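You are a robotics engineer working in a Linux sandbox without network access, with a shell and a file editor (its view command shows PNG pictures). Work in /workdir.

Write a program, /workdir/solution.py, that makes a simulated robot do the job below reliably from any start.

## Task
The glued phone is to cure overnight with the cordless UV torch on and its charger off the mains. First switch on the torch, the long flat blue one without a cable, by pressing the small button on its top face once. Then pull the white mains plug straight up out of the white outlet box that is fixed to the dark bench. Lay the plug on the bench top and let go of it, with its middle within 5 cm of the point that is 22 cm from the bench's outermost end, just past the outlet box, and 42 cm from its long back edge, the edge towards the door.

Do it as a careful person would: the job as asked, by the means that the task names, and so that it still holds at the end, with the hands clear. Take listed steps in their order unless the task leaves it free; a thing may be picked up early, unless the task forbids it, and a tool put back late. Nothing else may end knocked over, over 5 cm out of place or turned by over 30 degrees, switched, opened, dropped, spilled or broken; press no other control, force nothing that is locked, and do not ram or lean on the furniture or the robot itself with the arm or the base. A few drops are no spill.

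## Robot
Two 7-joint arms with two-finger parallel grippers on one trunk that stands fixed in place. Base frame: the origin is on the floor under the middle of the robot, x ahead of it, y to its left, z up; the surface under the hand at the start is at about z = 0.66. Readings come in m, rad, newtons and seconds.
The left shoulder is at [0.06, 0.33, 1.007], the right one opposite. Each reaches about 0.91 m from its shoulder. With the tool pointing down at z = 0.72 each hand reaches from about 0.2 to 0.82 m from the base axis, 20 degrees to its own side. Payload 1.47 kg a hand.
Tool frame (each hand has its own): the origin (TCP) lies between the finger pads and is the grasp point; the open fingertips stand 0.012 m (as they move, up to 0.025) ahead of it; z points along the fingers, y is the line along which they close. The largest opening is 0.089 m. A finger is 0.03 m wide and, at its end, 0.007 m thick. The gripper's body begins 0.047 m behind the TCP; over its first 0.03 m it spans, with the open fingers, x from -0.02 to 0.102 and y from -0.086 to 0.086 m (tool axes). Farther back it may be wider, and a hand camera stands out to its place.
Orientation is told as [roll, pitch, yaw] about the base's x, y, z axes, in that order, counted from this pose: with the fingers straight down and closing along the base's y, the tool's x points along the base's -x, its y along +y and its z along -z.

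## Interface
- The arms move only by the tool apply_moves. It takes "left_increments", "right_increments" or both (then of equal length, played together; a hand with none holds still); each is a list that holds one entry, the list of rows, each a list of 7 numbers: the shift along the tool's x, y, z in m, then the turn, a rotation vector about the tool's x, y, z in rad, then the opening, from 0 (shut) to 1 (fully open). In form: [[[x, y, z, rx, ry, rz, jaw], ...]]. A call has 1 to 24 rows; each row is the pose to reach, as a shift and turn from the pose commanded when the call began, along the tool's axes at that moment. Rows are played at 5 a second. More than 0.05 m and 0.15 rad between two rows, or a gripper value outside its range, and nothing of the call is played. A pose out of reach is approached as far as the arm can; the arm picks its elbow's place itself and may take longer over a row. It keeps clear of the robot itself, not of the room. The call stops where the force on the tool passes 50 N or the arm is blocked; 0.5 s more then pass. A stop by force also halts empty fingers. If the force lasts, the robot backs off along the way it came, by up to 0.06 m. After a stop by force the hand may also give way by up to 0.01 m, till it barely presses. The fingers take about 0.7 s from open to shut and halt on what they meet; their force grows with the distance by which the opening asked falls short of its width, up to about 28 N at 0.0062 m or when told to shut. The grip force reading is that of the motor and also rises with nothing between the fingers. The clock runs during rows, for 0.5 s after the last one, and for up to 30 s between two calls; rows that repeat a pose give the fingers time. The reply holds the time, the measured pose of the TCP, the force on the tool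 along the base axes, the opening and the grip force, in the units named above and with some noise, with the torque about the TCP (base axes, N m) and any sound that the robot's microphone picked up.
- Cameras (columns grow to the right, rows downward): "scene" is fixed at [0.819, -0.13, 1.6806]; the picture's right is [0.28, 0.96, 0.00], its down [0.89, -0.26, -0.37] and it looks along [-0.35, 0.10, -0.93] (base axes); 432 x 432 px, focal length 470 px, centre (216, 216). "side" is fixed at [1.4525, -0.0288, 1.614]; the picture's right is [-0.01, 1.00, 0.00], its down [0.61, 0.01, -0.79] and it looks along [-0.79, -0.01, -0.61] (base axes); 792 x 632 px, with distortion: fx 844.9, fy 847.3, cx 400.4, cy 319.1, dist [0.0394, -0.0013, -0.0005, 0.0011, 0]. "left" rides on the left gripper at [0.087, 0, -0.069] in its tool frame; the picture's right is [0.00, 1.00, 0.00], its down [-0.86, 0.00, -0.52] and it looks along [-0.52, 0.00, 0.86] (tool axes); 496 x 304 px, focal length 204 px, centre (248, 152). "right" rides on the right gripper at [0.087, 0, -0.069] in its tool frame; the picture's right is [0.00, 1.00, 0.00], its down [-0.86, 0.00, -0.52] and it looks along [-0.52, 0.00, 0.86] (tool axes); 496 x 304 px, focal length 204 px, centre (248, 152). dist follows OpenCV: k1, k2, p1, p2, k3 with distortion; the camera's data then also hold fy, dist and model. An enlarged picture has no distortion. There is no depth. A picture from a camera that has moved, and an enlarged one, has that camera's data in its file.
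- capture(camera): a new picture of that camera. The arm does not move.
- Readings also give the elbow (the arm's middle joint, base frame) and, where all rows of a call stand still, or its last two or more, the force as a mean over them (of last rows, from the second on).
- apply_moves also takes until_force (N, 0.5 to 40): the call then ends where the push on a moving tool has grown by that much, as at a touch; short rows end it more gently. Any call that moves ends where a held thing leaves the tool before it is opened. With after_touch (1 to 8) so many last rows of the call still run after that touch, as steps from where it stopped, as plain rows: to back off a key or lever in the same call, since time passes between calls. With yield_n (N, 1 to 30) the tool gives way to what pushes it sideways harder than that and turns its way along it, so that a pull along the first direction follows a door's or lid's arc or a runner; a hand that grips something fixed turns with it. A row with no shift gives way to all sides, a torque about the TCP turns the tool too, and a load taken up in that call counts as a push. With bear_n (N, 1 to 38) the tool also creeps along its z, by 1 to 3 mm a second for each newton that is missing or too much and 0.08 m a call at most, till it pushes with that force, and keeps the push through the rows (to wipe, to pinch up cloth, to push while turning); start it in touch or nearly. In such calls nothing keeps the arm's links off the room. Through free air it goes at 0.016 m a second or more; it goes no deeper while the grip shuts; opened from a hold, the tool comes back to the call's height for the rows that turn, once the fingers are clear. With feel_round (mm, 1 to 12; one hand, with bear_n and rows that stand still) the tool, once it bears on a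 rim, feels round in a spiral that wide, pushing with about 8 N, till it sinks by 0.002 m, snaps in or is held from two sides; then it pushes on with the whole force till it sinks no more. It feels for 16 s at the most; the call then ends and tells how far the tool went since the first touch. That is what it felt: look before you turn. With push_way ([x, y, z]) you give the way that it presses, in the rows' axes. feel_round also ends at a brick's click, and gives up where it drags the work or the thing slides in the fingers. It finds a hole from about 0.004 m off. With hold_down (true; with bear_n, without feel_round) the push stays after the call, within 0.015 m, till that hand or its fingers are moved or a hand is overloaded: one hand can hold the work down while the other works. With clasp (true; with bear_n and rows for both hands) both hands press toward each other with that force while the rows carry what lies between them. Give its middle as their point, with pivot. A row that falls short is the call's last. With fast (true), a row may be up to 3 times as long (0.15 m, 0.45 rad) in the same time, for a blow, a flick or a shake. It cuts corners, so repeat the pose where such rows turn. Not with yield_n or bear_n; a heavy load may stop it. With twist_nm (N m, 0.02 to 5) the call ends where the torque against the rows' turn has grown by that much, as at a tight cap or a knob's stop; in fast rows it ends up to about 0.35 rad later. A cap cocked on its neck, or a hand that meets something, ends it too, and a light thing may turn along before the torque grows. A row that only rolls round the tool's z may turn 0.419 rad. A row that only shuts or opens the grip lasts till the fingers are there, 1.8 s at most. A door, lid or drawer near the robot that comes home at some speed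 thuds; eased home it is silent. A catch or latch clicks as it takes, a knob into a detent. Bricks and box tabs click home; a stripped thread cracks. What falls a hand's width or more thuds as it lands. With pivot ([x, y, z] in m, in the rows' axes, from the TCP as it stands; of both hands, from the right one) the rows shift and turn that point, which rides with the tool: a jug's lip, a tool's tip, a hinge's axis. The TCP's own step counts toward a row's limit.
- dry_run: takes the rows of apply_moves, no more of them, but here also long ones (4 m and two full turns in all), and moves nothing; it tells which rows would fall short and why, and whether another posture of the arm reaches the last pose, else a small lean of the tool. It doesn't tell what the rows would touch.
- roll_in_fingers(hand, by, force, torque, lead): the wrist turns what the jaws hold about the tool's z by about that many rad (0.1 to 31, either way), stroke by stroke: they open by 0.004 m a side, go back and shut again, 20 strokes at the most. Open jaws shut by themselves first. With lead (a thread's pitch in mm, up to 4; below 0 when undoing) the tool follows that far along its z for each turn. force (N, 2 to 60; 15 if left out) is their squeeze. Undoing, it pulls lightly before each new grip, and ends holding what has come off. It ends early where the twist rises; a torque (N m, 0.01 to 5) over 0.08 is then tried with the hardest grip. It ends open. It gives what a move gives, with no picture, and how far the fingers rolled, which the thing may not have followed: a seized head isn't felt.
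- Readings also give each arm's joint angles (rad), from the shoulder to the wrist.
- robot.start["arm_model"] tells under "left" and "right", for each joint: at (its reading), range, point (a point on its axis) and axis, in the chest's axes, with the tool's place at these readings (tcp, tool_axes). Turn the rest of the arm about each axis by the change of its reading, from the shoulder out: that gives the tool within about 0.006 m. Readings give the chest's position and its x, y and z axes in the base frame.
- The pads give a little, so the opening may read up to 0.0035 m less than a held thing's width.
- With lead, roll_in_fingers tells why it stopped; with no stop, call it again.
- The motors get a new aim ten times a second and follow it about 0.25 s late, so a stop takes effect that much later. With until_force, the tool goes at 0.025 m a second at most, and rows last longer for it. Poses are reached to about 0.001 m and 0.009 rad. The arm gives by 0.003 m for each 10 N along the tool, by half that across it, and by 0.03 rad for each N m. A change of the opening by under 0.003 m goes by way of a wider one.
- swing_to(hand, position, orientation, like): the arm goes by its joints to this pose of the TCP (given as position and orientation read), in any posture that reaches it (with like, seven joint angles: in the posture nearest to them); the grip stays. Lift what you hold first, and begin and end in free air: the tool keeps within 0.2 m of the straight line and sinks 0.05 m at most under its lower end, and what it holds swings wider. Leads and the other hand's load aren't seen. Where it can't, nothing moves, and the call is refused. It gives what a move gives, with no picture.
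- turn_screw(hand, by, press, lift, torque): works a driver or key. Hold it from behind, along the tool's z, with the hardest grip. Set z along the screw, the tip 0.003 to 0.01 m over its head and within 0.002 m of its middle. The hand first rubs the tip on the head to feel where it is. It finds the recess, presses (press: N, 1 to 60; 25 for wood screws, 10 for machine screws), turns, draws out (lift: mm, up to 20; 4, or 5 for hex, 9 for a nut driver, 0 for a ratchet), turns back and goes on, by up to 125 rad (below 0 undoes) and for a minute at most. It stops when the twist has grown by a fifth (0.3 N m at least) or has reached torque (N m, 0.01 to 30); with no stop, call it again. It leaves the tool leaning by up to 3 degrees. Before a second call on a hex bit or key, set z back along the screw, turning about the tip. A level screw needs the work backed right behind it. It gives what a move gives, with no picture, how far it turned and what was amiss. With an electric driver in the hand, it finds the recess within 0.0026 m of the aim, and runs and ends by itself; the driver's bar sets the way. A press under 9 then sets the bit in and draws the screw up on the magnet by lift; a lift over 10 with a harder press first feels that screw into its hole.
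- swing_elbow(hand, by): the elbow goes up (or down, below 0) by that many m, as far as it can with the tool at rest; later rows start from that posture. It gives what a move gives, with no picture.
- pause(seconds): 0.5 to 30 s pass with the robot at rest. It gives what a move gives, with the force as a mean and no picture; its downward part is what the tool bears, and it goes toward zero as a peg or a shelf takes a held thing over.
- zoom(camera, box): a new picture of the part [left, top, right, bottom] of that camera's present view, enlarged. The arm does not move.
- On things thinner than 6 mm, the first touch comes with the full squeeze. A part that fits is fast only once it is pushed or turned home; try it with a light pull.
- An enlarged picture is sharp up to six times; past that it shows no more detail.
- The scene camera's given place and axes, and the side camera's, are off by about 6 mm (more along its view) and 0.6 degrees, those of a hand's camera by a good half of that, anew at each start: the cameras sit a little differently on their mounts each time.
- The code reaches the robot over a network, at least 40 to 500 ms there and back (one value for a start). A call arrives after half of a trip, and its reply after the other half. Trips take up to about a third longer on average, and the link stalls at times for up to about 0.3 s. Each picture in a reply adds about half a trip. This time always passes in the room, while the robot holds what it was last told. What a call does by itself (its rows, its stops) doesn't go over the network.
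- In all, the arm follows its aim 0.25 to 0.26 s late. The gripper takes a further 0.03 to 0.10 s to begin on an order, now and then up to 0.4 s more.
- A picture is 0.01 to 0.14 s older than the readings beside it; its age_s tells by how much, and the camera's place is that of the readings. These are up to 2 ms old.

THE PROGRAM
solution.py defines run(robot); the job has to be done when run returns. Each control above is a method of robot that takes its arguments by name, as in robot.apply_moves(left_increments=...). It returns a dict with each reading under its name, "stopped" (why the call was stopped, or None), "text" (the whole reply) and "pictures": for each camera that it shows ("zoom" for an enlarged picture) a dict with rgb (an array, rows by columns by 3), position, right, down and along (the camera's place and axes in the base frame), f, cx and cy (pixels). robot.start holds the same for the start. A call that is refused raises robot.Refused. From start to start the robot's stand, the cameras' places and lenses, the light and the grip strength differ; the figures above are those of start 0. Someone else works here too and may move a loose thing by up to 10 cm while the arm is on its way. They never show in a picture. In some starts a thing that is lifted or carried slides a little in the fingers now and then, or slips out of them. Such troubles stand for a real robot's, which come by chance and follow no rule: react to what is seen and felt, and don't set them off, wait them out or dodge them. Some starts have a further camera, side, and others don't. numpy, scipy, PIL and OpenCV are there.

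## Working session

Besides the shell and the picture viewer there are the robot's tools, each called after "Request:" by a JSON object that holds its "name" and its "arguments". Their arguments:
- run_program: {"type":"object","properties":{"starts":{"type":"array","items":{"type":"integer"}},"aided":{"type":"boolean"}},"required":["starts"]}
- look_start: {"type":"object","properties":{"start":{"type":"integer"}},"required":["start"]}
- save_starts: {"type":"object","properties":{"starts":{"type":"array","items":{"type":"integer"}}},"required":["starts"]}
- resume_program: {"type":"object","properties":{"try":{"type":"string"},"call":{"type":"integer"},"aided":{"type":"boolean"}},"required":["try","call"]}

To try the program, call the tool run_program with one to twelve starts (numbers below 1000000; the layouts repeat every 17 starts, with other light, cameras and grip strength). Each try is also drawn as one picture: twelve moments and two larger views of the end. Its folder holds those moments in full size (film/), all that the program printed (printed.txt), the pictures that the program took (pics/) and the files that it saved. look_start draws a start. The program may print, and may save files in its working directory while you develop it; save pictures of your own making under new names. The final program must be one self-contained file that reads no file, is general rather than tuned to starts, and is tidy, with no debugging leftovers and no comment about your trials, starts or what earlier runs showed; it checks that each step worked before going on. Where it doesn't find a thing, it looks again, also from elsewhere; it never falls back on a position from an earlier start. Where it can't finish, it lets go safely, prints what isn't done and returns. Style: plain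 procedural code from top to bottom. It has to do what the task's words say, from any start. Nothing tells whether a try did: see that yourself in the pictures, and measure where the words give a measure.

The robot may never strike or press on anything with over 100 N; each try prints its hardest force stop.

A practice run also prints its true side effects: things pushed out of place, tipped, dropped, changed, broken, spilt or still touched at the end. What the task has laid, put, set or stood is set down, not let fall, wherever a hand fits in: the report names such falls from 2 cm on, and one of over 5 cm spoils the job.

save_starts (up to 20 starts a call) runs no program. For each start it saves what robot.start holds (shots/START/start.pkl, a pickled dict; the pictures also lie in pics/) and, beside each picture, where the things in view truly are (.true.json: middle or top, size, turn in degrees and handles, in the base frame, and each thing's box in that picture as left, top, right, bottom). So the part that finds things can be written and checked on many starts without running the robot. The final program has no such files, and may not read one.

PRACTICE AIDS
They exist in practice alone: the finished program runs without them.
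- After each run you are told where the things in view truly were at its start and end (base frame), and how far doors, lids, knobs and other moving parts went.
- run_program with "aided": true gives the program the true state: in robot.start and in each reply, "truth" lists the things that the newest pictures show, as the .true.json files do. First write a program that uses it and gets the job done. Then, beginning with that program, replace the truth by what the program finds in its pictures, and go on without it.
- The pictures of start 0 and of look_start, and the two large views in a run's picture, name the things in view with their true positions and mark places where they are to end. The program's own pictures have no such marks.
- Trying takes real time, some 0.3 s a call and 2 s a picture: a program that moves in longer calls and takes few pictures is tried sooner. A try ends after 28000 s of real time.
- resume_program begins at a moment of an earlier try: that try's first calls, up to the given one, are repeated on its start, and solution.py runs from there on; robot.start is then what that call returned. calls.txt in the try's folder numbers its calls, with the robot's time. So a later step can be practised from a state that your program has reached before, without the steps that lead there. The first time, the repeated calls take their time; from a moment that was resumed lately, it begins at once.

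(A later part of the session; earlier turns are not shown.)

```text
truly, at the end (base frame, m): uv torch button middle [0.47, 0.173, 0.786], slid to -0.0 (shut 0.0, open 0.002); charger plug middle [0.62, -0.096, 0.781], turned -47.0 degrees; charger cord middle [0.547, -0.053, 0.777]; dead board middle [0.73, -0.07, 0.761], turned -84.0 degrees; donor board middle [0.73, 0.0, 0.761], turned -87.0 degrees; white usb-a plug middle [0.649, 0.038, 0.764], turned -117.0 degrees; cleaning rag middle [0.598, 0.074, 0.764]; wire offcut middle [0.543, 0.076, 0.762], turned -90.0 degrees; usb charger middle [0.481, 0.068, 0.781], turned -85.0 degrees; wire offcut middle [0.594, 0.125, 0.764], turned -153.0 degrees; wire offcut middle [0.561, 0.112, 0.762], turned -90.0 degrees; phone cell middle [0.74, 0.11, 0.763], turned -94.0 degrees; dirty usb cable middle [0.404, 0.233, 0.771]; flux tin middle [0.503, 0.304, 0.786], turned -90.0 degrees; red backing film middle [0.415, 0.21, 0.77], turned -90.0 degrees; soldering iron middle [0.317, 0.313, 0.776], turned -23.0 degrees
truly, parts that move: uv torch button slides from 0 (shut) to 2 (open) mm: -0 at the start, -0 to -0 on the way, -0 at the end
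0.4639, 0.1689, 0.8434] [-0.002, 0.092, 0.185] F [-0.1, -0.3, 1.0] 0.0002 18.8 None [] ([0.705, -0.2, 0.802], -90.0, 0) [0.47, 0.173, 0.786]
OFF 0.0033 0.003 31.8 [0.4006, 0.2775, 1.058] [0.002, 0.0, 0.002] F [-0.5, 0.0, -0.4] 0.0888 0.0 None [] ([0.705, -0.2, 0.802], -90.0, 0) [0.47, 0.173, 0.786]
OFF 0.0031 0.000 33.8 [0.5503, -0.2669, 1.0799] [0.0, 0.0, 0.0] F [-0.4, 0.7, 0.5] 0.0889 0.1 None [] ([0.705, -0.2, 0.802], -90.0, 0) [0.47, 0.173, 0.786]
OFF 0.0032 0.000 35.8 [0.5477, -0.1722, 1.0801] [0.0, 0.0, 0.0] F [-0.1, 0.2, 0.1] 0.0889 0.1 None [] ([0.705, -0.2, 0.802], -90.0, 0) [0.47, 0.173, 0.786]
corner 37.9 [0.6856, -0.2016, 1.0828] [0.0, -0.302, 0.0] F [-0.3, -0.4, -1.0] 0.0889 0.1 None ['taken'] ([0.705, -0.2, 0.802], -90.0, 0) [0.47, 0.173, 0.786]
box 42.1 [0.7058, -0.2191, 0.9414] [-0.003, -0.002, -1.569] F [-0.1, -0.1, 0.5] 0.0889 0.1 None ['taken'] ([0.705, -0.2, 0.802], -90.0, 0) [0.47, 0.173, 0.786]
box 46.6 [0.726, -0.2001, 0.9421] [0.003, -0.002, -0.003] F [0.3, -1.4, 0.7] 0.0889 0.0 None ['taken'] ([0.705, -0.2, 0.802], -90.0, 0) [0.47, 0.173, 0.786]
plate 54.4 [0.7037, -0.2011, 0.8205] [0.002, 0.0, 0.004] F [-0.7, -0.1, 0.3] 0.0579 0.2 stopped in row 21 (right hand): the force on the tool changed by as much as was asked; the [] ([0.705, -0.2, 0.802], -90.0, 0) [0.47, 0.173, 0.786]
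grip 56.8 [0.7049, -0.1999, 0.8262] [-0.002, 0.0, -0.005] F [-0.7, -1.8, 0.6] 0.0359 26.7 None [] ([0.705, -0.2, 0.802], -90.0, 0) [0.47, 0.173, 0.786]
pull 61.0 [0.7054, -0.1998, 0.8538] [0.002, 0.0, -0.005] F [-0.2, 0.0, -0.7] 0.0359 26.6 None ['heard: pop'] ([0.705, -0.2, 0.829], -90.0, 0) [0.47, 0.173, 0.786]
carry 64.2 [0.6393, -0.0889, 0.8529] [-0.002, 0.0, 0.004] F [-1.0, -1.4, -1.0] 0.0359 27.2 None [] ([0.639, -0.089, 0.829], -90.0, 0) [0.47, 0.173, 0.786]
low 66.1 [0.6405, -0.0898, 0.8203] [-0.002, 0.002, -0.002] F [0.1, -1.0, 0.7] 0.0359 26.8 None [] ([0.641, -0.09, 0.796], -90.0, 0) [0.47, 0.173, 0.786]
down 69.7 [0.6409, -0.091, 0.8059] [-0.002, 0.002, -0.002] F [-0.2, -0.3, 0.7] 0.0359 26.7 stopped in row 14 (right hand): the force on the tool changed by as much as was asked; the [] ([0.641, -0.091, 0.781], -90.0, 0) [0.47, 0.173, 0.786]
open 73.0 [0.6406, -0.0911, 0.8062] [-0.004, 0.003, 0.002] F [-1.2, 0.0, 0.7] 0.0714 0.2 None [] ([0.62, -0.096, 0.781], -47.0, 11) [0.47, 0.173, 0.786]
after 76.3 [0.6425, -0.091, 0.9392] [0.002, -0.007, 0.001] F [0.4, -0.3, 0.0] 0.0887 0.1 None ['taken'] ([0.62, -0.096, 0.781], -47.0, 11) [0.47, 0.173, 0.786]

start 3: the program ran to its end; ended at 75 s after 45 calls; force stops 0; side effects: none; picture: runs/008_start3/film.png
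truly, at the start (base frame, m): uv torch button middle [0.52, 0.173, 0.786], slid to -0.0 (shut 0.0, open 0.002); charger plug middle [0.755, -0.2, 0.802], turned -90.0 degrees; steel spudger middle [0.498, 0.091, 0.804], turned 121.0 degrees; gold usb plug middle [0.476, 0.083, 0.78], turned -85.0 degrees; round opening pick middle [0.445, 0.2, 0.77], turned -90.0 degrees; cream usb plug middle [0.478, 0.061, 0.78], turned -85.0 degrees; glue tube middle [0.392, 0.088, 0.775], turned -93.0 degrees; blue bit holder middle [0.446, 0.111, 0.763], turned -71.0 degrees; red backing film middle [0.465, 0.21, 0.77], turned -90.0 degrees; brown usb-c plug middle [0.495, 0.182, 0.769], turned -76.0 degrees; black usb-c plug middle [0.411, 0.112, 0.763], turned -86.0 degrees; uv curing torch middle [0.535, 0.16, 0.776], turned -79.0 degrees; green screwdriver middle [0.497, 0.106, 0.765], turned -83.0 degrees; cable tag middle [0.395, 0.105, 0.762], turned -90.0 degrees; dirty usb cable middle [0.454, 0.233, 0.771]; white usb plug middle [0.48, 0.042, 0.78], turned -85.0 degrees
truly, at the end (base frame, m): uv torch button middle [0.52, 0.173, 0.786], slid to -0.0 (shut 0.0, open 0.002); charger plug middle [0.669, -0.095, 0.781], turned -46.0 degrees; charger cord middle [0.597, -0.053, 0.776]; dead board middle [0.78, -0.07, 0.761], turned -84.0 degrees; white usb-a plug middle [0.699, 0.038, 0.764], turned -117.0 degrees; donor board middle [0.78, 0.0, 0.761], turned -87.0 degrees; cleaning rag middle [0.648, 0.074, 0.764]; wire offcut middle [0.593, 0.076, 0.762], turned -90.0 degrees; usb charger middle [0.531, 0.068, 0.781], turned -85.0 degrees; wire offcut middle [0.644, 0.125, 0.764], turned -153.0 degrees; wire offcut middle [0.611, 0.112, 0.762], turned -90.0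 degrees; phone cell middle [0.79, 0.11, 0.763], turned -94.0 degrees; soldering iron middle [0.367, 0.313, 0.776], turned -23.0 degrees; steel spudger middle [0.498, 0.091, 0.804], turned 121.0 degrees; white usb plug middle [0.48, 0.042, 0.78], turned -85.0 degrees; dirty usb cable middle [0.454, 0.233, 0.771]
truly, parts that move: uv torch button slides from 0 (shut) to 2 (open) mm: -0 at the start, -0 to -0 on the way, -0 at the end
 1.0818] [-0.002, -0.302, -0.002] F [0.4, 0.1, 0.5] 0.0886 0.0 None ['taken'] ([0.755, -0.2, 0.802], -90.0, 0) [0.52, 0.173, 0.786]
OFF 0.0260 0.284 41.6 [0.751, -0.2168, 0.9675] [0.039, -0.045, -1.293] F [-0.3, -0.4, -0.6] 0.0886 0.1 None ['right hand out of reach, approached as far as the arm can: row 12 (row 12: joint 1 at its end (1 is at the shoulder); short by 0.005 m and 0.052 rad)'] ([0.755, -0.2, 0.802], -90.0, 0) [0.52, 0.173, 0.786]
box 41.6 [0.751, -0.2168, 0.9675] [0.039, -0.045, -1.293] F [-0.3, -0.4, -0.6] 0.0886 0.1 None ['taken'] ([0.755, -0.2, 0.802], -90.0, 0) [0.52, 0.173, 0.786]
OFF 0.0331 1.055 43.5 [0.753, -0.2146, 0.962] [0.037, -0.047, -1.054] F [-1.2, 0.5, -0.2] 0.0886 0.1 None ['right hand out of reach, approached as far as the arm can: row 3 (row 3: joint 1 at its end (1 is at the shoulder); short by 0.005 m and 0.122 rad)'] ([0.755, -0.2, 0.802], -90.0, 0) [0.52, 0.173, 0.786]
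box 43.5 [0.753, -0.2146, 0.962] [0.037, -0.047, -1.054] F [-1.2, 0.5, -0.2] 0.0886 0.1 None ['taken'] ([0.755, -0.2, 0.802], -90.0, 0) [0.52, 0.173, 0.786]
plate 51.9 [0.7547, -0.1992, 0.8205] [0.002, 0.003, -0.002] F [-1.3, -0.6, 0.5] 0.0578 0.4 stopped in row 21 (right hand): the force on the tool changed by as much as was asked; the [] ([0.755, -0.2, 0.802], -90.0, 0) [0.52, 0.173, 0.786]
grip 55.0 [0.7554, -0.2001, 0.8261] [0.0, 0.002, -0.002] F [0.0, 2.2, 0.8] 0.0358 28.1 None [] ([0.755, -0.2, 0.802], -90.0, 0) [0.52, 0.173, 0.786]
pull 59.1 [0.7552, -0.2007, 0.854] [0.002, 0.003, -0.002] F [-0.8, -0.3, -0.2] 0.0358 27.7 None ['heard: pop'] ([0.755, -0.201, 0.829], -90.0, 0) [0.52, 0.173, 0.786]
carry 62.3 [0.6897, -0.0907, 0.8538] [-0.002, -0.003, 0.002] F [0.7, -1.5, -0.4] 0.0358 27.6 None [] ([0.689, -0.091, 0.83], -90.0, 1) [0.52, 0.173, 0.786]
low 64.3 [0.6899, -0.0896, 0.8198] [-0.002, -0.003, 0.002] F [-0.3, -1.5, -0.2] 0.0358 27.8 None [] ([0.689, -0.09, 0.795], -90.0, 0) [0.52, 0.173, 0.786]
down 67.7 [0.6896, -0.0901, 0.8059] [-0.002, -0.003, 0.002] F [0.7, -0.4, 0.2] 0.0358 28.1 stopped in row 14 (right hand): the force on the tool changed by as much as was asked; the [] ([0.689, -0.09, 0.782], -90.0, 0) [0.52, 0.173, 0.786]
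open 71.0 [0.6895, -0.0898, 0.8062] [-0.002, -0.002, -0.004] F [-0.5, -0.1, -0.8] 0.0711 0.0 None [] ([0.669, -0.095, 0.781], -46.0, 10) [0.52, 0.173, 0.786]
after 74.5 [0.6897, -0.0906, 0.9405] [0.003, -0.002, 0.0] F [-0.5, 0.5, 0.1] 0.0888 0.0 None ['taken'] ([0.669, -0.095, 0.781], -46.0, 10) [0.52, 0.173, 0.786]

start 4: the program ran to its end; ended at 71 s after 45 calls; force stops 0; side effects: none; picture: runs/008_start4/film.png
truly, at the start (base frame, m): uv torch button middle [0.47, 0.123, 0.786], slid to -0.0 (shut 0.0, open 0.002); charger plug middle [0.705, -0.25, 0.802], turned -90.0 degrees; steel spudger middle [0.448, 0.041, 0.804], turned 121.0 degrees; gold usb plug middle [0.426, 0.033, 0.78], turned -85.0 degrees; cream usb plug middle [0.428, 0.011, 0.78], turned -85.0 degrees; glue tube middle [0.342, 0.038, 0.775], turned -93.0 degrees; white usb plug middle [0.43, -0.008, 0.78], turned -85.0 degrees; blue bit holder middle [0.396, 0.061, 0.763], turned -71.0 degrees; round opening pick middle [0.395, 0.15, 0.77], turned -90.0 degrees; black usb-c plug middle [0.361, 0.062, 0.763], turned -86.0 degrees; green screwdriver middle [0.447, 0.056, 0.765], turned -83.0 degrees; uv curing torch middle [0.485, 0.11, 0.776], turned -79.0 degrees; usb charger middle [0.481, 0.018, 0.781], turned -85.0 degrees; red backing film middle [0.415, 0.16, 0.77], turned -90.0 degrees; brown usb-c plug middle [0.445, 0.132, 0.769], turned -76.0 degrees; dirty usb cable middle [0.404, 0.183, 0.771]
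truly, at the end (base frame, m): uv torch button middle [0.47, 0.123, 0.786], slid to -0.0 (shut 0.0, open 0.002); charger plug middle [0.618, -0.145, 0.781], turned -46.0 degrees; charger cord middle [0.547, -0.103, 0.777]; dead board middle [0.73, -0.12, 0.761], turned -84.0 degrees; white usb-a plug middle [0.649, -0.012, 0.764], turned -117.0 degrees; donor board middle [0.73, -0.05, 0.761], turned -87.0 degrees; cleaning rag middle [0.598, 0.024, 0.764]; wire offcut middle [0.543, 0.026, 0.762], turned -90.0 degrees; usb charger middle [0.481, 0.018, 0.781], turned -85.0 degrees; wire offcut middle [0.594, 0.075, 0.764], turned -153.0 degrees; wire offcut middle [0.561, 0.062, 0.762], turned -90.0 degrees; phone cell middle [0.74, 0.06, 0.763], turned -94.0 degrees; white usb plug middle [0.43, -0.008, 0.78], turned -85.0 degrees; steel spudger middle [0.448, 0.041, 0.804], turned 121.0 degrees; flux tin middle [0.503, 0.254, 0.786], turned -90.0 degrees; red rubbing stone middle [0.493, 0.281, 0.776], turned -82.0 degrees
truly, parts that move: uv torch button slides from 0 (shut) to 2 (open) mm: -0 at the start, -0 to -0 on the way, -0 at the end
689, 1.0779] [0.0, 0.0, 0.0] F [0.9, 0.7, -0.1] 0.0887 0.1 None [] ([0.705, -0.25, 0.802], -90.0, 0) [0.47, 0.123, 0.786]
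OFF 0.0036 0.002 35.6 [0.6861, -0.2514, 1.0851] [0.0, -0.3, 0.002] F [-0.3, -0.1, -0.1] 0.0887 0.1 None [] ([0.705, -0.25, 0.802], -90.0, 0) [0.47, 0.123, 0.786]
corner 35.6 [0.6861, -0.2514, 1.0851] [0.0, -0.3, 0.002] F [-0.3, -0.1, -0.1] 0.0887 0.1 None ['taken'] ([0.705, -0.25, 0.802], -90.0, 0) [0.47, 0.123, 0.786]
OFF 0.0045 0.003 39.5 [0.7009, -0.2714, 0.941] [-0.002, 0.002, -1.572] F [-0.1, -0.3, -1.1] 0.0887 0.1 None [] ([0.705, -0.25, 0.802], -90.0, 0) [0.47, 0.123, 0.786]
box 39.5 [0.7009, -0.2714, 0.941] [-0.002, 0.002, -1.572] F [-0.1, -0.3, -1.1] 0.0887 0.1 None ['taken'] ([0.705, -0.25, 0.802], -90.0, 0) [0.47, 0.123, 0.786]
box 43.5 [0.7254, -0.2496, 0.9392] [0.003, -0.004, 0.004] F [1.1, -0.3, -0.4] 0.0887 0.1 None ['taken'] ([0.705, -0.25, 0.802], -90.0, 0) [0.47, 0.123, 0.786]
plate 50.8 [0.7055, -0.2512, 0.8204] [-0.002, 0.002, -0.005] F [0.2, -0.1, 0.3] 0.0579 0.0 stopped in row 22 (right hand): the force on the tool changed by as much as was asked; the [] ([0.705, -0.25, 0.802], -90.0, 0) [0.47, 0.123, 0.786]
grip 53.2 [0.7054, -0.2499, 0.8274] [-0.003, 0.0, 0.002] F [3.3, -2.0, 0.0] 0.0362 28.2 None [] ([0.705, -0.25, 0.802], -90.0, 0) [0.47, 0.123, 0.786]
pull 57.1 [0.7047, -0.2496, 0.8549] [-0.003, 0.002, 0.002] F [0.4, 0.4, -0.4] 0.0362 27.8 None ['heard: pop'] ([0.705, -0.25, 0.829], -90.0, 0) [0.47, 0.123, 0.786]
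carry 60.0 [0.64, -0.1395, 0.8541] [0.0, -0.003, -0.004] F [0.4, -0.4, -0.4] 0.0362 27.5 None [] ([0.64, -0.14, 0.829], -90.0, 2) [0.47, 0.123, 0.786]
low 61.8 [0.6394, -0.1406, 0.8213] [-0.002, 0.0, 0.0] F [0.1, -0.8, -0.6] 0.0362 27.7 None [] ([0.639, -0.141, 0.796], -90.0, 2) [0.47, 0.123, 0.786]
down 65.0 [0.6391, -0.1398, 0.8071] [-0.002, 0.0, 0.0] F [0.3, 0.0, 1.1] 0.0362 28.5 stopped in row 13 (right hand): the force on the tool changed by as much as was asked; the [] ([0.639, -0.14, 0.781], -90.0, 2) [0.47, 0.123, 0.786]
open 68.0 [0.6393, -0.1389, 0.8071] [-0.002, 0.0, 0.003] F [0.2, 0.0, -1.0] 0.071 0.1 None [] ([0.618, -0.145, 0.781], -46.0, 12) [0.47, 0.123, 0.786]
OFF 0.0043 0.005 71.2 [0.6398, -0.1437, 0.9378] [0.001, -0.002, -0.004] F [-0.3, 0.5, 0.6] 0.0889 0.1 None [] ([0.618, -0.145, 0.781], -46.0, 12) [0.47, 0.123, 0.786]
after 71.2 [0.6398, -0.1437, 0.9378] [0.001, -0.002, -0.004] F [-0.3, 0.5, 0.6] 0.0889 0.1 None ['taken'] ([0.618, -0.145, 0.781], -46.0, 12) [0.47, 0.123, 0.786]

start 5: the program ran to its end; ended at 73 s after 45 calls; force stops 0; side effects: none; picture: runs/008_start5/film.png
truly, at the start (base frame, m): uv torch button middle [0.47, 0.173, 0.786], slid to -0.0 (shut 0.0, open 0.002); charger plug middle [0.705, -0.2, 0.802], turned -90.0 degrees; steel spudger middle [0.448, 0.091, 0.804], turned 121.0 degrees; red backing film middle [0.415, 0.21, 0.77], turned -90.0 degrees; round opening pick middle [0.395, 0.2, 0.77], turned -90.0 degrees; brown usb-c plug middle [0.445, 0.182, 0.769], turned -76.0 degrees; uv curing torch middle [0.485, 0.16, 0.776], turned -79.0 degrees; dirty usb cable middle [0.404, 0.233, 0.771]; gold usb plug middle [0.426, 0.083, 0.78], turned -85.0 degrees; rubber band middle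 [0.554, 0.189, 0.791], turned -101.0 degrees; smartphone middle [0.556, 0.205, 0.791], turned -99.0 degrees; green screwdriver middle [0.447, 0.106, 0.765], turned -83.0 degrees; blue bit holder middle [0.396, 0.111, 0.763], turned -71.0 degrees; cream usb plug middle [0.428, 0.061, 0.78], turned -85.0 degrees; usb charger middle [0.481, 0.068, 0.781], turned -85.0 degrees; flux tin middle [0.503, 0.304, 0.786], turned -90.0 degrees
truly, at the end (base frame, m): uv torch button middle [0.47, 0.173, 0.786], slid to -0.0 (shut 0.0, open 0.002); charger plug middle [0.618, -0.095, 0.781], turned -47.0 degrees; charger cord middle [0.546, -0.053, 0.776]; dead board middle [0.73, -0.07, 0.761], turned -84.0 degrees; white usb-a plug middle [0.649, 0.038, 0.764], turned -117.0 degrees; donor board middle [0.73, 0.0, 0.761], turned -87.0 degrees; cleaning rag middle [0.598, 0.074, 0.764]; wire offcut middle [0.543, 0.076, 0.762], turned -90.0 degrees; usb charger middle [0.481, 0.068, 0.781], turned -85.0 degrees; wire offcut middle [0.594, 0.125, 0.764], turned -153.0 degrees; wire offcut middle [0.561, 0.112, 0.762], turned -90.0 degrees; phone cell middle [0.74, 0.11, 0.763], turned -94.0 degrees; steel spudger middle [0.448, 0.091, 0.804], turned 121.0 degrees; dirty usb cable middle [0.404, 0.233, 0.771]; white usb plug middle [0.43, 0.042, 0.78], turned -85.0 degrees; flux tin middle [0.503, 0.304, 0.786], turned -90.0 degrees
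truly, parts that move: uv torch button slides from 0 (shut) to 2 (open) mm: -0 at the start, -0 to -0 on the way, -0 at the end
[0.003, -0.004, 0.197] F [0.0, -0.9, -0.8] 0.0888 0.0 None ['taken'] ([0.705, -0.2, 0.802], -90.0, 0) [0.47, 0.173, 0.786]
hover 14.6 [0.4646, 0.1685, 0.8222] [0.002, 0.092, 0.187] F [0.8, 0.8, -0.2] 0.0 22.4 None ['taken'] ([0.705, -0.2, 0.802], -90.0, 0) [0.47, 0.173, 0.786]
press 20.5 [0.4644, 0.1685, 0.8338] [0.002, 0.091, 0.188] F [-0.7, 0.2, -0.2] 0.0 22.8 None ['a touch in row 20; it went on from row 22', 'heard: click'] ([0.705, -0.2, 0.802], -90.0, 0) [0.47, 0.173, 0.786]
press 26.3 [0.4643, 0.1676, 0.8417] [0.002, 0.092, 0.187] F [-0.5, 0.4, 0.1] 0.0 22.3 None [] ([0.705, -0.2, 0.802], -90.0, 0) [0.47, 0.173, 0.786]
corner 35.6 [0.6851, -0.2001, 1.0834] [-0.005, -0.298, 0.0] F [0.1, -0.6, -0.1] 0.0887 0.1 None ['taken'] ([0.705, -0.2, 0.802], -90.0, 0) [0.47, 0.173, 0.786]
box 39.6 [0.706, -0.2197, 0.941] [0.002, 0.005, -1.567] F [0.5, 0.1, 0.1] 0.0887 0.1 None ['taken'] ([0.705, -0.2, 0.802], -90.0, 0) [0.47, 0.173, 0.786]
box 43.7 [0.7258, -0.1993, 0.9419] [-0.002, 0.0, -0.004] F [-0.8, -0.4, -0.8] 0.0887 0.0 None ['taken'] ([0.705, -0.2, 0.802], -90.0, 0) [0.47, 0.173, 0.786]
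plate 51.0 [0.7053, -0.2001, 0.8205] [-0.002, 0.002, 0.004] F [-0.4, 0.1, 0.5] 0.0579 0.1 stopped in row 21 (right hand): the force on the tool changed by as much as was asked; the [] ([0.705, -0.2, 0.802], -90.0, 0) [0.47, 0.173, 0.786]
grip 53.9 [0.7052, -0.1999, 0.8257] [0.002, -0.004, -0.005] F [0.1, -0.3, 0.0] 0.0357 27.6 None [] ([0.705, -0.2, 0.802], -90.0, 0) [0.47, 0.173, 0.786]
pull 57.9 [0.7038, -0.1994, 0.8535] [0.002, -0.004, -0.005] F [-0.4, 0.3, -1.1] 0.0357 27.4 None ['heard: pop'] ([0.704, -0.2, 0.829], -90.0, 0) [0.47, 0.173, 0.786]
carry 60.8 [0.6398, -0.0914, 0.8541] [0.0, 0.0, 0.002] F [0.0, -0.6, 0.0] 0.0357 27.5 None [] ([0.64, -0.091, 0.83], -90.0, 0) [0.47, 0.173, 0.786]
low 62.6 [0.6398, -0.0896, 0.8191] [0.0, 0.0, 0.004] F [1.1, -1.3, 0.0] 0.0357 27.5 None [] ([0.64, -0.09, 0.795], -90.0, 0) [0.47, 0.173, 0.786]
down 65.9 [0.6401, -0.0903, 0.8056] [0.002, 0.0, 0.002] F [0.8, -1.1, -0.3] 0.0357 27.8 stopped in row 14 (right hand): the force on the tool changed by as much as was asked; the [] ([0.64, -0.09, 0.782], -90.0, 0) [0.47, 0.173, 0.786]
open 69.1 [0.6406, -0.0893, 0.8055] [0.0, 0.002, 0.0] F [0.6, 0.7, -0.2] 0.0716 0.1 None [] ([0.618, -0.095, 0.781], -47.0, 11) [0.47, 0.173, 0.786]
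after 72.3 [0.6391, -0.0898, 0.9407] [0.0, 0.002, 0.0] F [-0.1, 0.3, -0.3] 0.0886 0.1 None ['taken'] ([0.618, -0.095, 0.781], -47.0, 11) [0.47, 0.173, 0.786]

start 6: the program ran to its end; ended at 69 s after 45 calls; force stops 0; side effects: none; picture: runs/008_start6/film.png
truly, at the start (base frame, m): uv torch button middle [0.52, 0.173, 0.786], slid to -0.0 (shut 0.0, open 0.002); charger plug middle [0.755, -0.2, 0.802], turned -90.0 degrees; round opening pick middle [0.445, 0.2, 0.77], turned -90.0 degrees; steel spudger middle [0.498, 0.091, 0.804], turned 121.0 degrees; dirty usb cable middle [0.454, 0.233, 0.771]; red backing film middle [0.465, 0.21, 0.77], turned -90.0 degrees; brown usb-c plug middle [0.495, 0.182, 0.769], turned -76.0 degrees; uv curing torch middle [0.535, 0.16, 0.776], turned -79.0 degrees; black usb-c plug middle [0.411, 0.112, 0.763], turned -86.0 degrees; glue tube middle [0.392, 0.088, 0.775], turned -93.0 degrees; gold usb plug middle [0.476, 0.083, 0.78], turned -85.0 degrees; blue bit holder middle [0.446, 0.111, 0.763], turned -71.0 degrees; soldering iron middle [0.367, 0.313, 0.776], turned -23.0 degrees; cable tag middle [0.395, 0.105, 0.762], turned -90.0 degrees; green screwdriver middle [0.497, 0.106, 0.765], turned -83.0 degrees; cream usb plug middle [0.478, 0.061, 0.78], turned -85.0 degrees
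truly, at the end (base frame, m): uv torch button middle [0.52, 0.173, 0.786], slid to -0.0 (shut 0.0, open 0.002); charger plug middle [0.669, -0.096, 0.781], turned -48.0 degrees; charger cord middle [0.597, -0.053, 0.777]; dead board middle [0.78, -0.07, 0.761], turned -84.0 degrees; white usb-a plug middle [0.699, 0.038, 0.764], turned -117.0 degrees; donor board middle [0.78, 0.0, 0.761], turned -87.0 degrees; cleaning rag middle [0.648, 0.074, 0.764]; wire offcut middle [0.593, 0.076, 0.762], turned -90.0 degrees; usb charger middle [0.531, 0.068, 0.781], turned -85.0 degrees; wire offcut middle [0.644, 0.125, 0.764], turned -153.0 degrees; wire offcut middle [0.611, 0.112, 0.762], turned -90.0 degrees; phone cell middle [0.79, 0.11, 0.763], turned -94.0 degrees; soldering iron middle [0.367, 0.313, 0.776], turned -23.0 degrees; dirty usb cable middle [0.454, 0.233, 0.771]; steel spudger middle [0.498, 0.091, 0.804], turned 121.0 degrees; white usb plug middle [0.48, 0.042, 0.78], turned -85.0 degrees
truly, parts that move: uv torch button slides from 0 (shut) to 2 (open) mm: -0 at the start, -0 to -0 on the way, -0 at the end
, -90.0, 0) [0.52, 0.173, 0.786]
corner 34.8 [0.7344, -0.1999, 1.0816] [-0.002, -0.295, 0.004] F [0.6, -0.4, -0.6] 0.0888 0.0 None ['taken'] ([0.755, -0.2, 0.802], -90.0, 0) [0.52, 0.173, 0.786]
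OFF 0.0107 0.113 38.3 [0.7531, -0.2186, 0.9524] [0.026, -0.017, -1.462] F [-0.2, -0.3, 0.0] 0.0888 0.1 None ['right hand out of reach, approached as far as the arm can: row 14 (row 14: the arm is stretched; short by 0.01 m and 0.122 rad)'] ([0.755, -0.2, 0.802], -90.0, 0) [0.52, 0.173, 0.786]
box 38.3 [0.7531, -0.2186, 0.9524] [0.026, -0.017, -1.462] F [-0.2, -0.3, 0.0] 0.0888 0.1 None ['taken'] ([0.755, -0.2, 0.802], -90.0, 0) [0.52, 0.173, 0.786]
OFF 0.0287 1.344 39.6 [0.7535, -0.2166, 0.9514] [0.026, -0.019, -1.344] F [-0.1, 0.9, -1.2] 0.0888 0.1 None ['right hand out of reach, approached as far as the arm can: row 2 (row 2: the arm is stretched; short by 0.003 m and 0.105 rad)'] ([0.755, -0.2, 0.802], -90.0, 0) [0.52, 0.173, 0.786]
box 39.6 [0.7535, -0.2166, 0.9514] [0.026, -0.019, -1.344] F [-0.1, 0.9, -1.2] 0.0888 0.1 None ['taken'] ([0.755, -0.2, 0.802], -90.0, 0) [0.52, 0.173, 0.786]
plate 48.0 [0.7543, -0.2, 0.8204] [0.002, 0.0, 0.004] F [-0.5, -0.5, 0.6] 0.058 0.4 stopped in row 21 (right hand): the force on the tool changed by as much as was asked; the [] ([0.755, -0.2, 0.802], -90.0, 0) [0.52, 0.173, 0.786]
grip 50.8 [0.7558, -0.2002, 0.8261] [0.004, 0.0, -0.003] F [0.1, 0.6, 0.5] 0.036 27.2 None [] ([0.755, -0.2, 0.802], -90.0, 0) [0.52, 0.173, 0.786]
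pull 54.7 [0.7554, -0.1997, 0.8543] [0.004, 0.0, -0.003] F [-0.1, 0.2, -0.8] 0.036 26.8 None ['heard: pop'] ([0.755, -0.2, 0.83], -90.0, 0) [0.52, 0.173, 0.786]
carry 57.6 [0.6897, -0.0904, 0.854] [-0.003, 0.002, 0.0] F [-0.9, -1.3, -0.6] 0.036 26.3 None [] ([0.689, -0.09, 0.83], -90.0, 0) [0.52, 0.173, 0.786]
low 59.2 [0.6895, -0.0904, 0.8202] [-0.001, 0.004, 0.002] F [1.0, -1.2, -0.4] 0.036 26.8 None [] ([0.689, -0.09, 0.796], -90.0, 0) [0.52, 0.173, 0.786]
down 62.7 [0.6897, -0.0905, 0.8054] [-0.001, 0.002, 0.002] F [0.4, -0.3, 1.0] 0.036 26.5 stopped in row 14 (right hand): the force on the tool changed by as much as was asked; the [] ([0.689, -0.091, 0.782], -90.0, 0) [0.52, 0.173, 0.786]
open 65.8 [0.6898, -0.0902, 0.8056] [-0.002, 0.004, 0.005] F [-0.1, -0.1, 0.1] 0.0713 0.1 None [] ([0.669, -0.096, 0.781], -48.0, 11) [0.52, 0.173, 0.786]
after 69.2 [0.6906, -0.0911, 0.9407] [0.005, -0.002, -0.003] F [0.0, 0.2, 0.5] 0.0889 0.1 None ['taken'] ([0.669, -0.096, 0.781], -48.0, 11) [0.52, 0.173, 0.786]

start 7: the program ran to its end; ended at 73 s after 45 calls; force stops 0; side effects: none; picture: runs/008_start7/film.png
truly, at the start (base frame, m): uv torch button middle [0.47, 0.123, 0.786], slid to -0.0 (shut 0.0, open 0.002); charger plug middle [0.705, -0.25, 0.802], turned -90.0 degrees; steel spudger middle [0.448, 0.041, 0.804], turned 121.0 degrees; uv curing torch middle [0.485, 0.11, 0.776], turned -79.0 degrees; brown usb-c plug middle [0.445, 0.132, 0.769], turned -76.0 degrees; red backing film middle [0.415, 0.16, 0.77], turned -90.0 degrees; rubber band middle [0.554, 0.139, 0.791], turned -101.0 degrees; round opening pick middle [0.395, 0.15, 0.77], turned -90.0 degrees; smartphone middle [0.556, 0.155, 0.791], turned -99.0 degrees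; gold usb plug middle [0.426, 0.033, 0.78], turned -85.0 degrees; dirty usb cable middle [0.404, 0.183, 0.771]; usb charger middle [0.481, 0.018, 0.781], turned -85.0 degrees; green screwdriver middle [0.447, 0.056, 0.765], turned -83.0 degrees; cream usb plug middle [0.428, 0.011, 0.78], turned -85.0 degrees; blue bit holder middle [0.396, 0.061, 0.763], turned -71.0 degrees; contact eraser middle [0.516, 0.223, 0.773], turned -90.0 degrees
truly, at the end (base frame, m): uv torch button middle [0.47, 0.123, 0.786], slid to -0.0 (shut 0.0, open 0.002); charger plug middle [0.622, -0.143, 0.781], turned -48.0 degrees; charger cord middle [0.548, -0.102, 0.777]; dead board middle [0.73, -0.12, 0.761], turned -84.0 degrees; white usb-a plug middle [0.649, -0.012, 0.764], turned -117.0 degrees; donor board middle [0.73, -0.05, 0.761], turned -87.0 degrees; cleaning rag middle [0.598, 0.024, 0.764]; wire offcut middle [0.543, 0.026, 0.762], turned -90.0 degrees; usb charger middle [0.481, 0.018, 0.781], turned -85.0 degrees; wire offcut middle [0.594, 0.075, 0.764], turned -153.0 degrees; wire offcut middle [0.561, 0.062, 0.762], turned -90.0 degrees; phone cell middle [0.74, 0.06, 0.763], turned -94.0 degrees; flux tin middle [0.503, 0.254, 0.786], turned -90.0 degrees; steel spudger middle [0.448, 0.041, 0.804], turned 121.0 degrees; soldering iron middle [0.317, 0.263, 0.776], turned -23.0 degrees; white usb plug middle [0.43, -0.008, 0.78], turned -85.0 degrees
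truly, parts that move: uv torch button slides from 0 (shut) to 2 (open) mm: -0 at the start, -0 to -0 on the way, -0 at the end
] 0.0 22.4 None ['a touch in row 21; it went on from row 22', 'heard: click'] ([0.705, -0.25, 0.802], -90.0, 0) [0.47, 0.123, 0.786]
press 26.3 [0.4637, 0.121, 0.8431] [-0.002, 0.086, 0.195] F [0.4, -0.1, 0.2] 0.0 22.8 None [] ([0.705, -0.25, 0.802], -90.0, 0) [0.47, 0.123, 0.786]
OFF 0.0033 0.005 29.9 [0.397, 0.2813, 1.0597] [0.0, 0.002, 0.005] F [0.8, -1.0, -0.7] 0.0888 0.0 None [] ([0.705, -0.25, 0.802], -90.0, 0) [0.47, 0.123, 0.786]
corner 35.7 [0.6858, -0.2499, 1.0797] [0.005, -0.302, 0.002] F [0.2, -0.1, -0.9] 0.0889 0.1 None ['taken'] ([0.705, -0.25, 0.802], -90.0, 0) [0.47, 0.123, 0.786]
OFF 0.0039 0.008 39.7 [0.7028, -0.2715, 0.9449] [0.0, -0.007, -1.574] F [-0.2, 0.2, -0.1] 0.0889 0.1 None [] ([0.705, -0.25, 0.802], -90.0, 0) [0.47, 0.123, 0.786]
box 39.7 [0.7028, -0.2715, 0.9449] [0.0, -0.007, -1.574] F [-0.2, 0.2, -0.1] 0.0889 0.1 None ['taken'] ([0.705, -0.25, 0.802], -90.0, 0) [0.47, 0.123, 0.786]
box 43.7 [0.7241, -0.2497, 0.9427] [0.004, 0.0, 0.001] F [0.5, 0.7, 0.0] 0.0889 0.1 None ['taken'] ([0.705, -0.25, 0.802], -90.0, 0) [0.47, 0.123, 0.786]
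plate 50.7 [0.706, -0.2502, 0.8206] [-0.003, 0.003, 0.002] F [-0.2, -0.5, 0.5] 0.0581 0.1 stopped in row 20 (right hand): the force on the tool changed by as much as was asked; the [] ([0.705, -0.25, 0.802], -90.0, 0) [0.47, 0.123, 0.786]
grip 53.5 [0.7041, -0.2502, 0.826] [0.004, -0.005, 0.002] F [-0.2, 0.1, -0.4] 0.0359 28.6 None [] ([0.705, -0.25, 0.802], -90.0, 0) [0.47, 0.123, 0.786]
pull 57.5 [0.7044, -0.2504, 0.8535] [0.004, -0.005, 0.0] F [-0.9, -0.5, -0.7] 0.0359 27.5 None ['heard: pop'] ([0.705, -0.25, 0.83], -90.0, 0) [0.47, 0.123, 0.786]
carry 60.5 [0.6405, -0.1406, 0.8525] [-0.004, 0.005, 0.002] F [-0.9, -1.1, -0.5] 0.0359 28.2 None [] ([0.641, -0.141, 0.828], -90.0, 1) [0.47, 0.123, 0.786]
low 62.2 [0.6409, -0.1388, 0.8211] [0.001, 0.0, -0.005] F [0.1, -1.2, -0.3] 0.0359 27.7 None [] ([0.642, -0.139, 0.797], -90.0, 0) [0.47, 0.123, 0.786]
down 66.2 [0.6402, -0.1393, 0.8056] [0.003, 0.0, -0.005] F [0.7, -1.4, 0.5] 0.0359 27.7 stopped in row 17 (right hand): the force on the tool changed by as much as was asked; the [] ([0.641, -0.139, 0.781], -90.0, 0) [0.47, 0.123, 0.786]
open 69.6 [0.6407, -0.1385, 0.8054] [0.0, 0.004, -0.002] F [-0.2, -0.8, -0.1] 0.0712 0.1 None [] ([0.622, -0.143, 0.781], -48.0, 11) [0.47, 0.123, 0.786]
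after 73.0 [0.6419, -0.1392, 0.9417] [0.002, -0.002, -0.002] F [-0.8, 0.6, 0.1] 0.0888 0.0 None ['taken'] ([0.622, -0.143, 0.781], -48.0, 11) [0.47, 0.123, 0.786]

start 8: the program ran to its end; ended at 75 s after 45 calls; force stops 0; side effects: none; picture: runs/008_start8/film.png
truly, at the start (base frame, m): uv torch button middle [0.47, 0.173, 0.786], slid to -0.0 (shut 0.0, open 0.002); charger plug middle [0.705, -0.2, 0.802], turned -90.0 degrees; steel spudger middle [0.448, 0.091, 0.804], turned 121.0 degrees; gold usb plug middle [0.426, 0.083, 0.78], turned -85.0 degrees; glue tube middle [0.342, 0.088, 0.775], turned -93.0 degrees; round opening pick middle [0.395, 0.2, 0.77], turned -90.0 degrees; cream usb plug middle [0.428, 0.061, 0.78], turned -85.0 degrees; black usb-c plug middle [0.361, 0.112, 0.763], turned -86.0 degrees; blue bit holder middle [0.396, 0.111, 0.763], turned -71.0 degrees; red backing film middle [0.415, 0.21, 0.77], turned -90.0 degrees; cable tag middle [0.345, 0.105, 0.762], turned -90.0 degrees; white usb plug middle [0.43, 0.042, 0.78], turned -85.0 degrees; brown usb-c plug middle [0.445, 0.182, 0.769], turned -76.0 degrees; green screwdriver middle [0.447, 0.106, 0.765], turned -83.0 degrees; dirty usb cable middle [0.404, 0.233, 0.771]; uv curing torch middle [0.485, 0.16, 0.776], turned -79.0 degrees
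truly, at the end (base frame, m): uv torch button middle [0.47, 0.173, 0.786], slid to -0.0 (shut 0.0, open 0.002); charger plug middle [0.622, -0.096, 0.781], turned -49.0 degrees; charger cord middle [0.548, -0.053, 0.777]; dead board middle [0.73, -0.07, 0.761], turned -84.0 degrees; white usb-a plug middle [0.649, 0.038, 0.764], turned -117.0 degrees; donor board middle [0.73, 0.0, 0.761], turned -87.0 degrees; cleaning rag middle [0.598, 0.074, 0.764]; wire offcut middle [0.543, 0.076, 0.762], turned -90.0 degrees; usb charger middle [0.481, 0.068, 0.781], turned -85.0 degrees; wire offcut middle [0.594, 0.125, 0.764], turned -153.0 degrees; wire offcut middle [0.561, 0.112, 0.762], turned -90.0 degrees; phone cell middle [0.74, 0.11, 0.763], turned -94.0 degrees; dirty usb cable middle [0.404, 0.233, 0.771]; steel spudger middle [0.448, 0.091, 0.804], turned 121.0 degrees; flux tin middle [0.503, 0.304, 0.786], turned -90.0 degrees; white usb plug middle [0.43, 0.042, 0.78], turned -85.0 degrees
truly, parts that move: uv torch button slides from 0 (shut) to 2 (open) mm: -0 at the start, -0 to -0 on the way, -0 at the end
173, 0.786]
press 21.6 [0.4641, 0.1678, 0.8326] [0.002, 0.09, 0.19] F [1.0, 0.3, -0.3] 0.0 22.1 None ['heard: click'] ([0.705, -0.2, 0.802], -90.0, 0) [0.47, 0.173, 0.786]
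press 27.5 [0.464, 0.1675, 0.8413] [0.002, 0.09, 0.19] F [-0.1, 0.3, 0.4] 0.0 21.6 None [] ([0.705, -0.2, 0.802], -90.0, 0) [0.47, 0.173, 0.786]
OFF 0.0036 0.002 29.0 [0.4643, 0.1647, 0.9121] [0.002, 0.09, 0.19] F [-0.2, -0.3, -0.4] 0.0 22.0 None [] ([0.705, -0.2, 0.802], -90.0, 0) [0.47, 0.173, 0.786]
OFF 0.0041 0.004 31.0 [0.3989, 0.2838, 1.0609] [-0.003, 0.002, 0.001] F [-0.4, -1.0, 0.0] 0.0888 0.0 None [] ([0.705, -0.2, 0.802], -90.0, 0) [0.47, 0.173, 0.786]
corner 36.9 [0.6838, -0.1989, 1.0827] [-0.002, -0.299, 0.0] F [0.0, -0.2, 0.1] 0.0888 0.1 None ['taken'] ([0.705, -0.2, 0.802], -90.0, 0) [0.47, 0.173, 0.786]
box 41.0 [0.7058, -0.2204, 0.9403] [0.0, 0.002, -1.571] F [-0.1, 0.3, -0.2] 0.0888 0.0 None ['taken'] ([0.705, -0.2, 0.802], -90.0, 0) [0.47, 0.173, 0.786]
box 45.3 [0.7252, -0.2, 0.9434] [-0.002, 0.0, 0.003] F [0.0, -1.3, 0.1] 0.0888 0.0 None ['taken'] ([0.705, -0.2, 0.802], -90.0, 0) [0.47, 0.173, 0.786]
plate 52.8 [0.7051, -0.2001, 0.8205] [0.0, 0.0, 0.003] F [0.0, -1.4, -0.1] 0.0579 0.0 stopped in row 21 (right hand): the force on the tool changed by as much as was asked; the [] ([0.705, -0.2, 0.802], -90.0, 0) [0.47, 0.173, 0.786]
grip 55.6 [0.7049, -0.2, 0.8256] [0.0, 0.0, -0.003] F [-0.2, 0.1, -0.1] 0.0358 26.8 None [] ([0.705, -0.2, 0.802], -90.0, 0) [0.47, 0.173, 0.786]
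pull 59.7 [0.7049, -0.1991, 0.8536] [0.0, 0.0, -0.005] F [0.5, 0.0, -0.8] 0.0358 27.1 None ['heard: pop'] ([0.705, -0.199, 0.83], -90.0, 0) [0.47, 0.173, 0.786]
carry 62.8 [0.6389, -0.0908, 0.8532] [0.004, 0.005, 0.0] F [-0.8, 0.1, 0.4] 0.0358 26.8 None [] ([0.639, -0.091, 0.829], -90.0, 0) [0.47, 0.173, 0.786]
low 64.7 [0.6407, -0.0898, 0.8198] [-0.001, -0.004, 0.001] F [-0.3, -0.7, 0.2] 0.0358 27.3 None [] ([0.641, -0.09, 0.796], -90.0, 0) [0.47, 0.173, 0.786]
down 68.3 [0.6416, -0.0905, 0.805] [-0.001, -0.004, 0.001] F [1.0, -0.6, 0.7] 0.0358 26.5 stopped in row 15 (right hand): the force on the tool changed by as much as was asked; the [] ([0.642, -0.09, 0.781], -90.0, 0) [0.47, 0.173, 0.786]
open 71.4 [0.6414, -0.0906, 0.8052] [-0.002, -0.003, 0.005] F [0.0, 0.6, 0.1] 0.071 0.0 None [] ([0.622, -0.096, 0.781], -49.0, 11) [0.47, 0.173, 0.786]
after 74.9 [0.6409, -0.0902, 0.941] [0.0, 0.003, 0.0] F [0.2, 0.2, 0.8] 0.0888 0.0 None ['taken'] ([0.622, -0.096, 0.781], -49.0, 11) [0.47, 0.173, 0.786]

start 9: the program ran to its end; ended at 73 s after 45 calls; force stops 0; side effects: none; picture: runs/008_start9/film.png
truly, at the start (base frame, m): uv torch button middle [0.52, 0.173, 0.786], slid to -0.0 (shut 0.0, open 0.002); charger plug middle [0.755, -0.2, 0.802], turned -90.0 degrees; steel spudger middle [0.498, 0.091, 0.804], turned 121.0 degrees; gold usb plug middle [0.476, 0.083, 0.78], turned -85.0 degrees; round opening pick middle [0.445, 0.2, 0.77], turned -90.0 degrees; cream usb plug middle [0.478, 0.061, 0.78], turned -85.0 degrees; glue tube middle [0.392, 0.088, 0.775], turned -93.0 degrees; red backing film middle [0.465, 0.21, 0.77], turned -90.0 degrees; uv curing torch middle [0.535, 0.16, 0.776], turned -79.0 degrees; brown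 usb-c plug middle [0.495, 0.182, 0.769], turned -76.0 degrees; blue bit holder middle [0.446, 0.111, 0.763], turned -71.0 degrees; black usb-c plug middle [0.411, 0.112, 0.763], turned -86.0 degrees; green screwdriver middle [0.497, 0.106, 0.765], turned -83.0 degrees; dirty usb cable middle [0.454, 0.233, 0.771]; white usb plug middle [0.48, 0.042, 0.78], turned -85.0 degrees; cable tag middle [0.395, 0.105, 0.762], turned -90.0 degrees
truly, at the end (base frame, m): uv torch button middle [0.52, 0.173, 0.786], slid to -0.0 (shut 0.0, open 0.002); charger plug middle [0.67, -0.096, 0.781], turned -48.0 degrees; charger cord middle [0.598, -0.053, 0.777]; dead board middle [0.78, -0.07, 0.761], turned -84.0 degrees; white usb-a plug middle [0.699, 0.038, 0.764], turned -117.0 degrees; donor board middle [0.78, 0.0, 0.761], turned -87.0 degrees; cleaning rag middle [0.648, 0.074, 0.764]; wire offcut middle [0.593, 0.076, 0.762], turned -90.0 degrees; usb charger middle [0.531, 0.068, 0.781], turned -85.0 degrees; wire offcut middle [0.644, 0.125, 0.764], turned -153.0 degrees; wire offcut middle [0.611, 0.112, 0.762], turned -90.0 degrees; phone cell middle [0.79, 0.11, 0.763], turned -94.0 degrees; soldering iron middle [0.367, 0.313, 0.776], turned -23.0 degrees; steel spudger middle [0.498, 0.091, 0.804], turned 121.0 degrees; white usb plug middle [0.48, 0.042, 0.78], turned -85.0 degrees; dirty usb cable middle [0.454, 0.233, 0.771]
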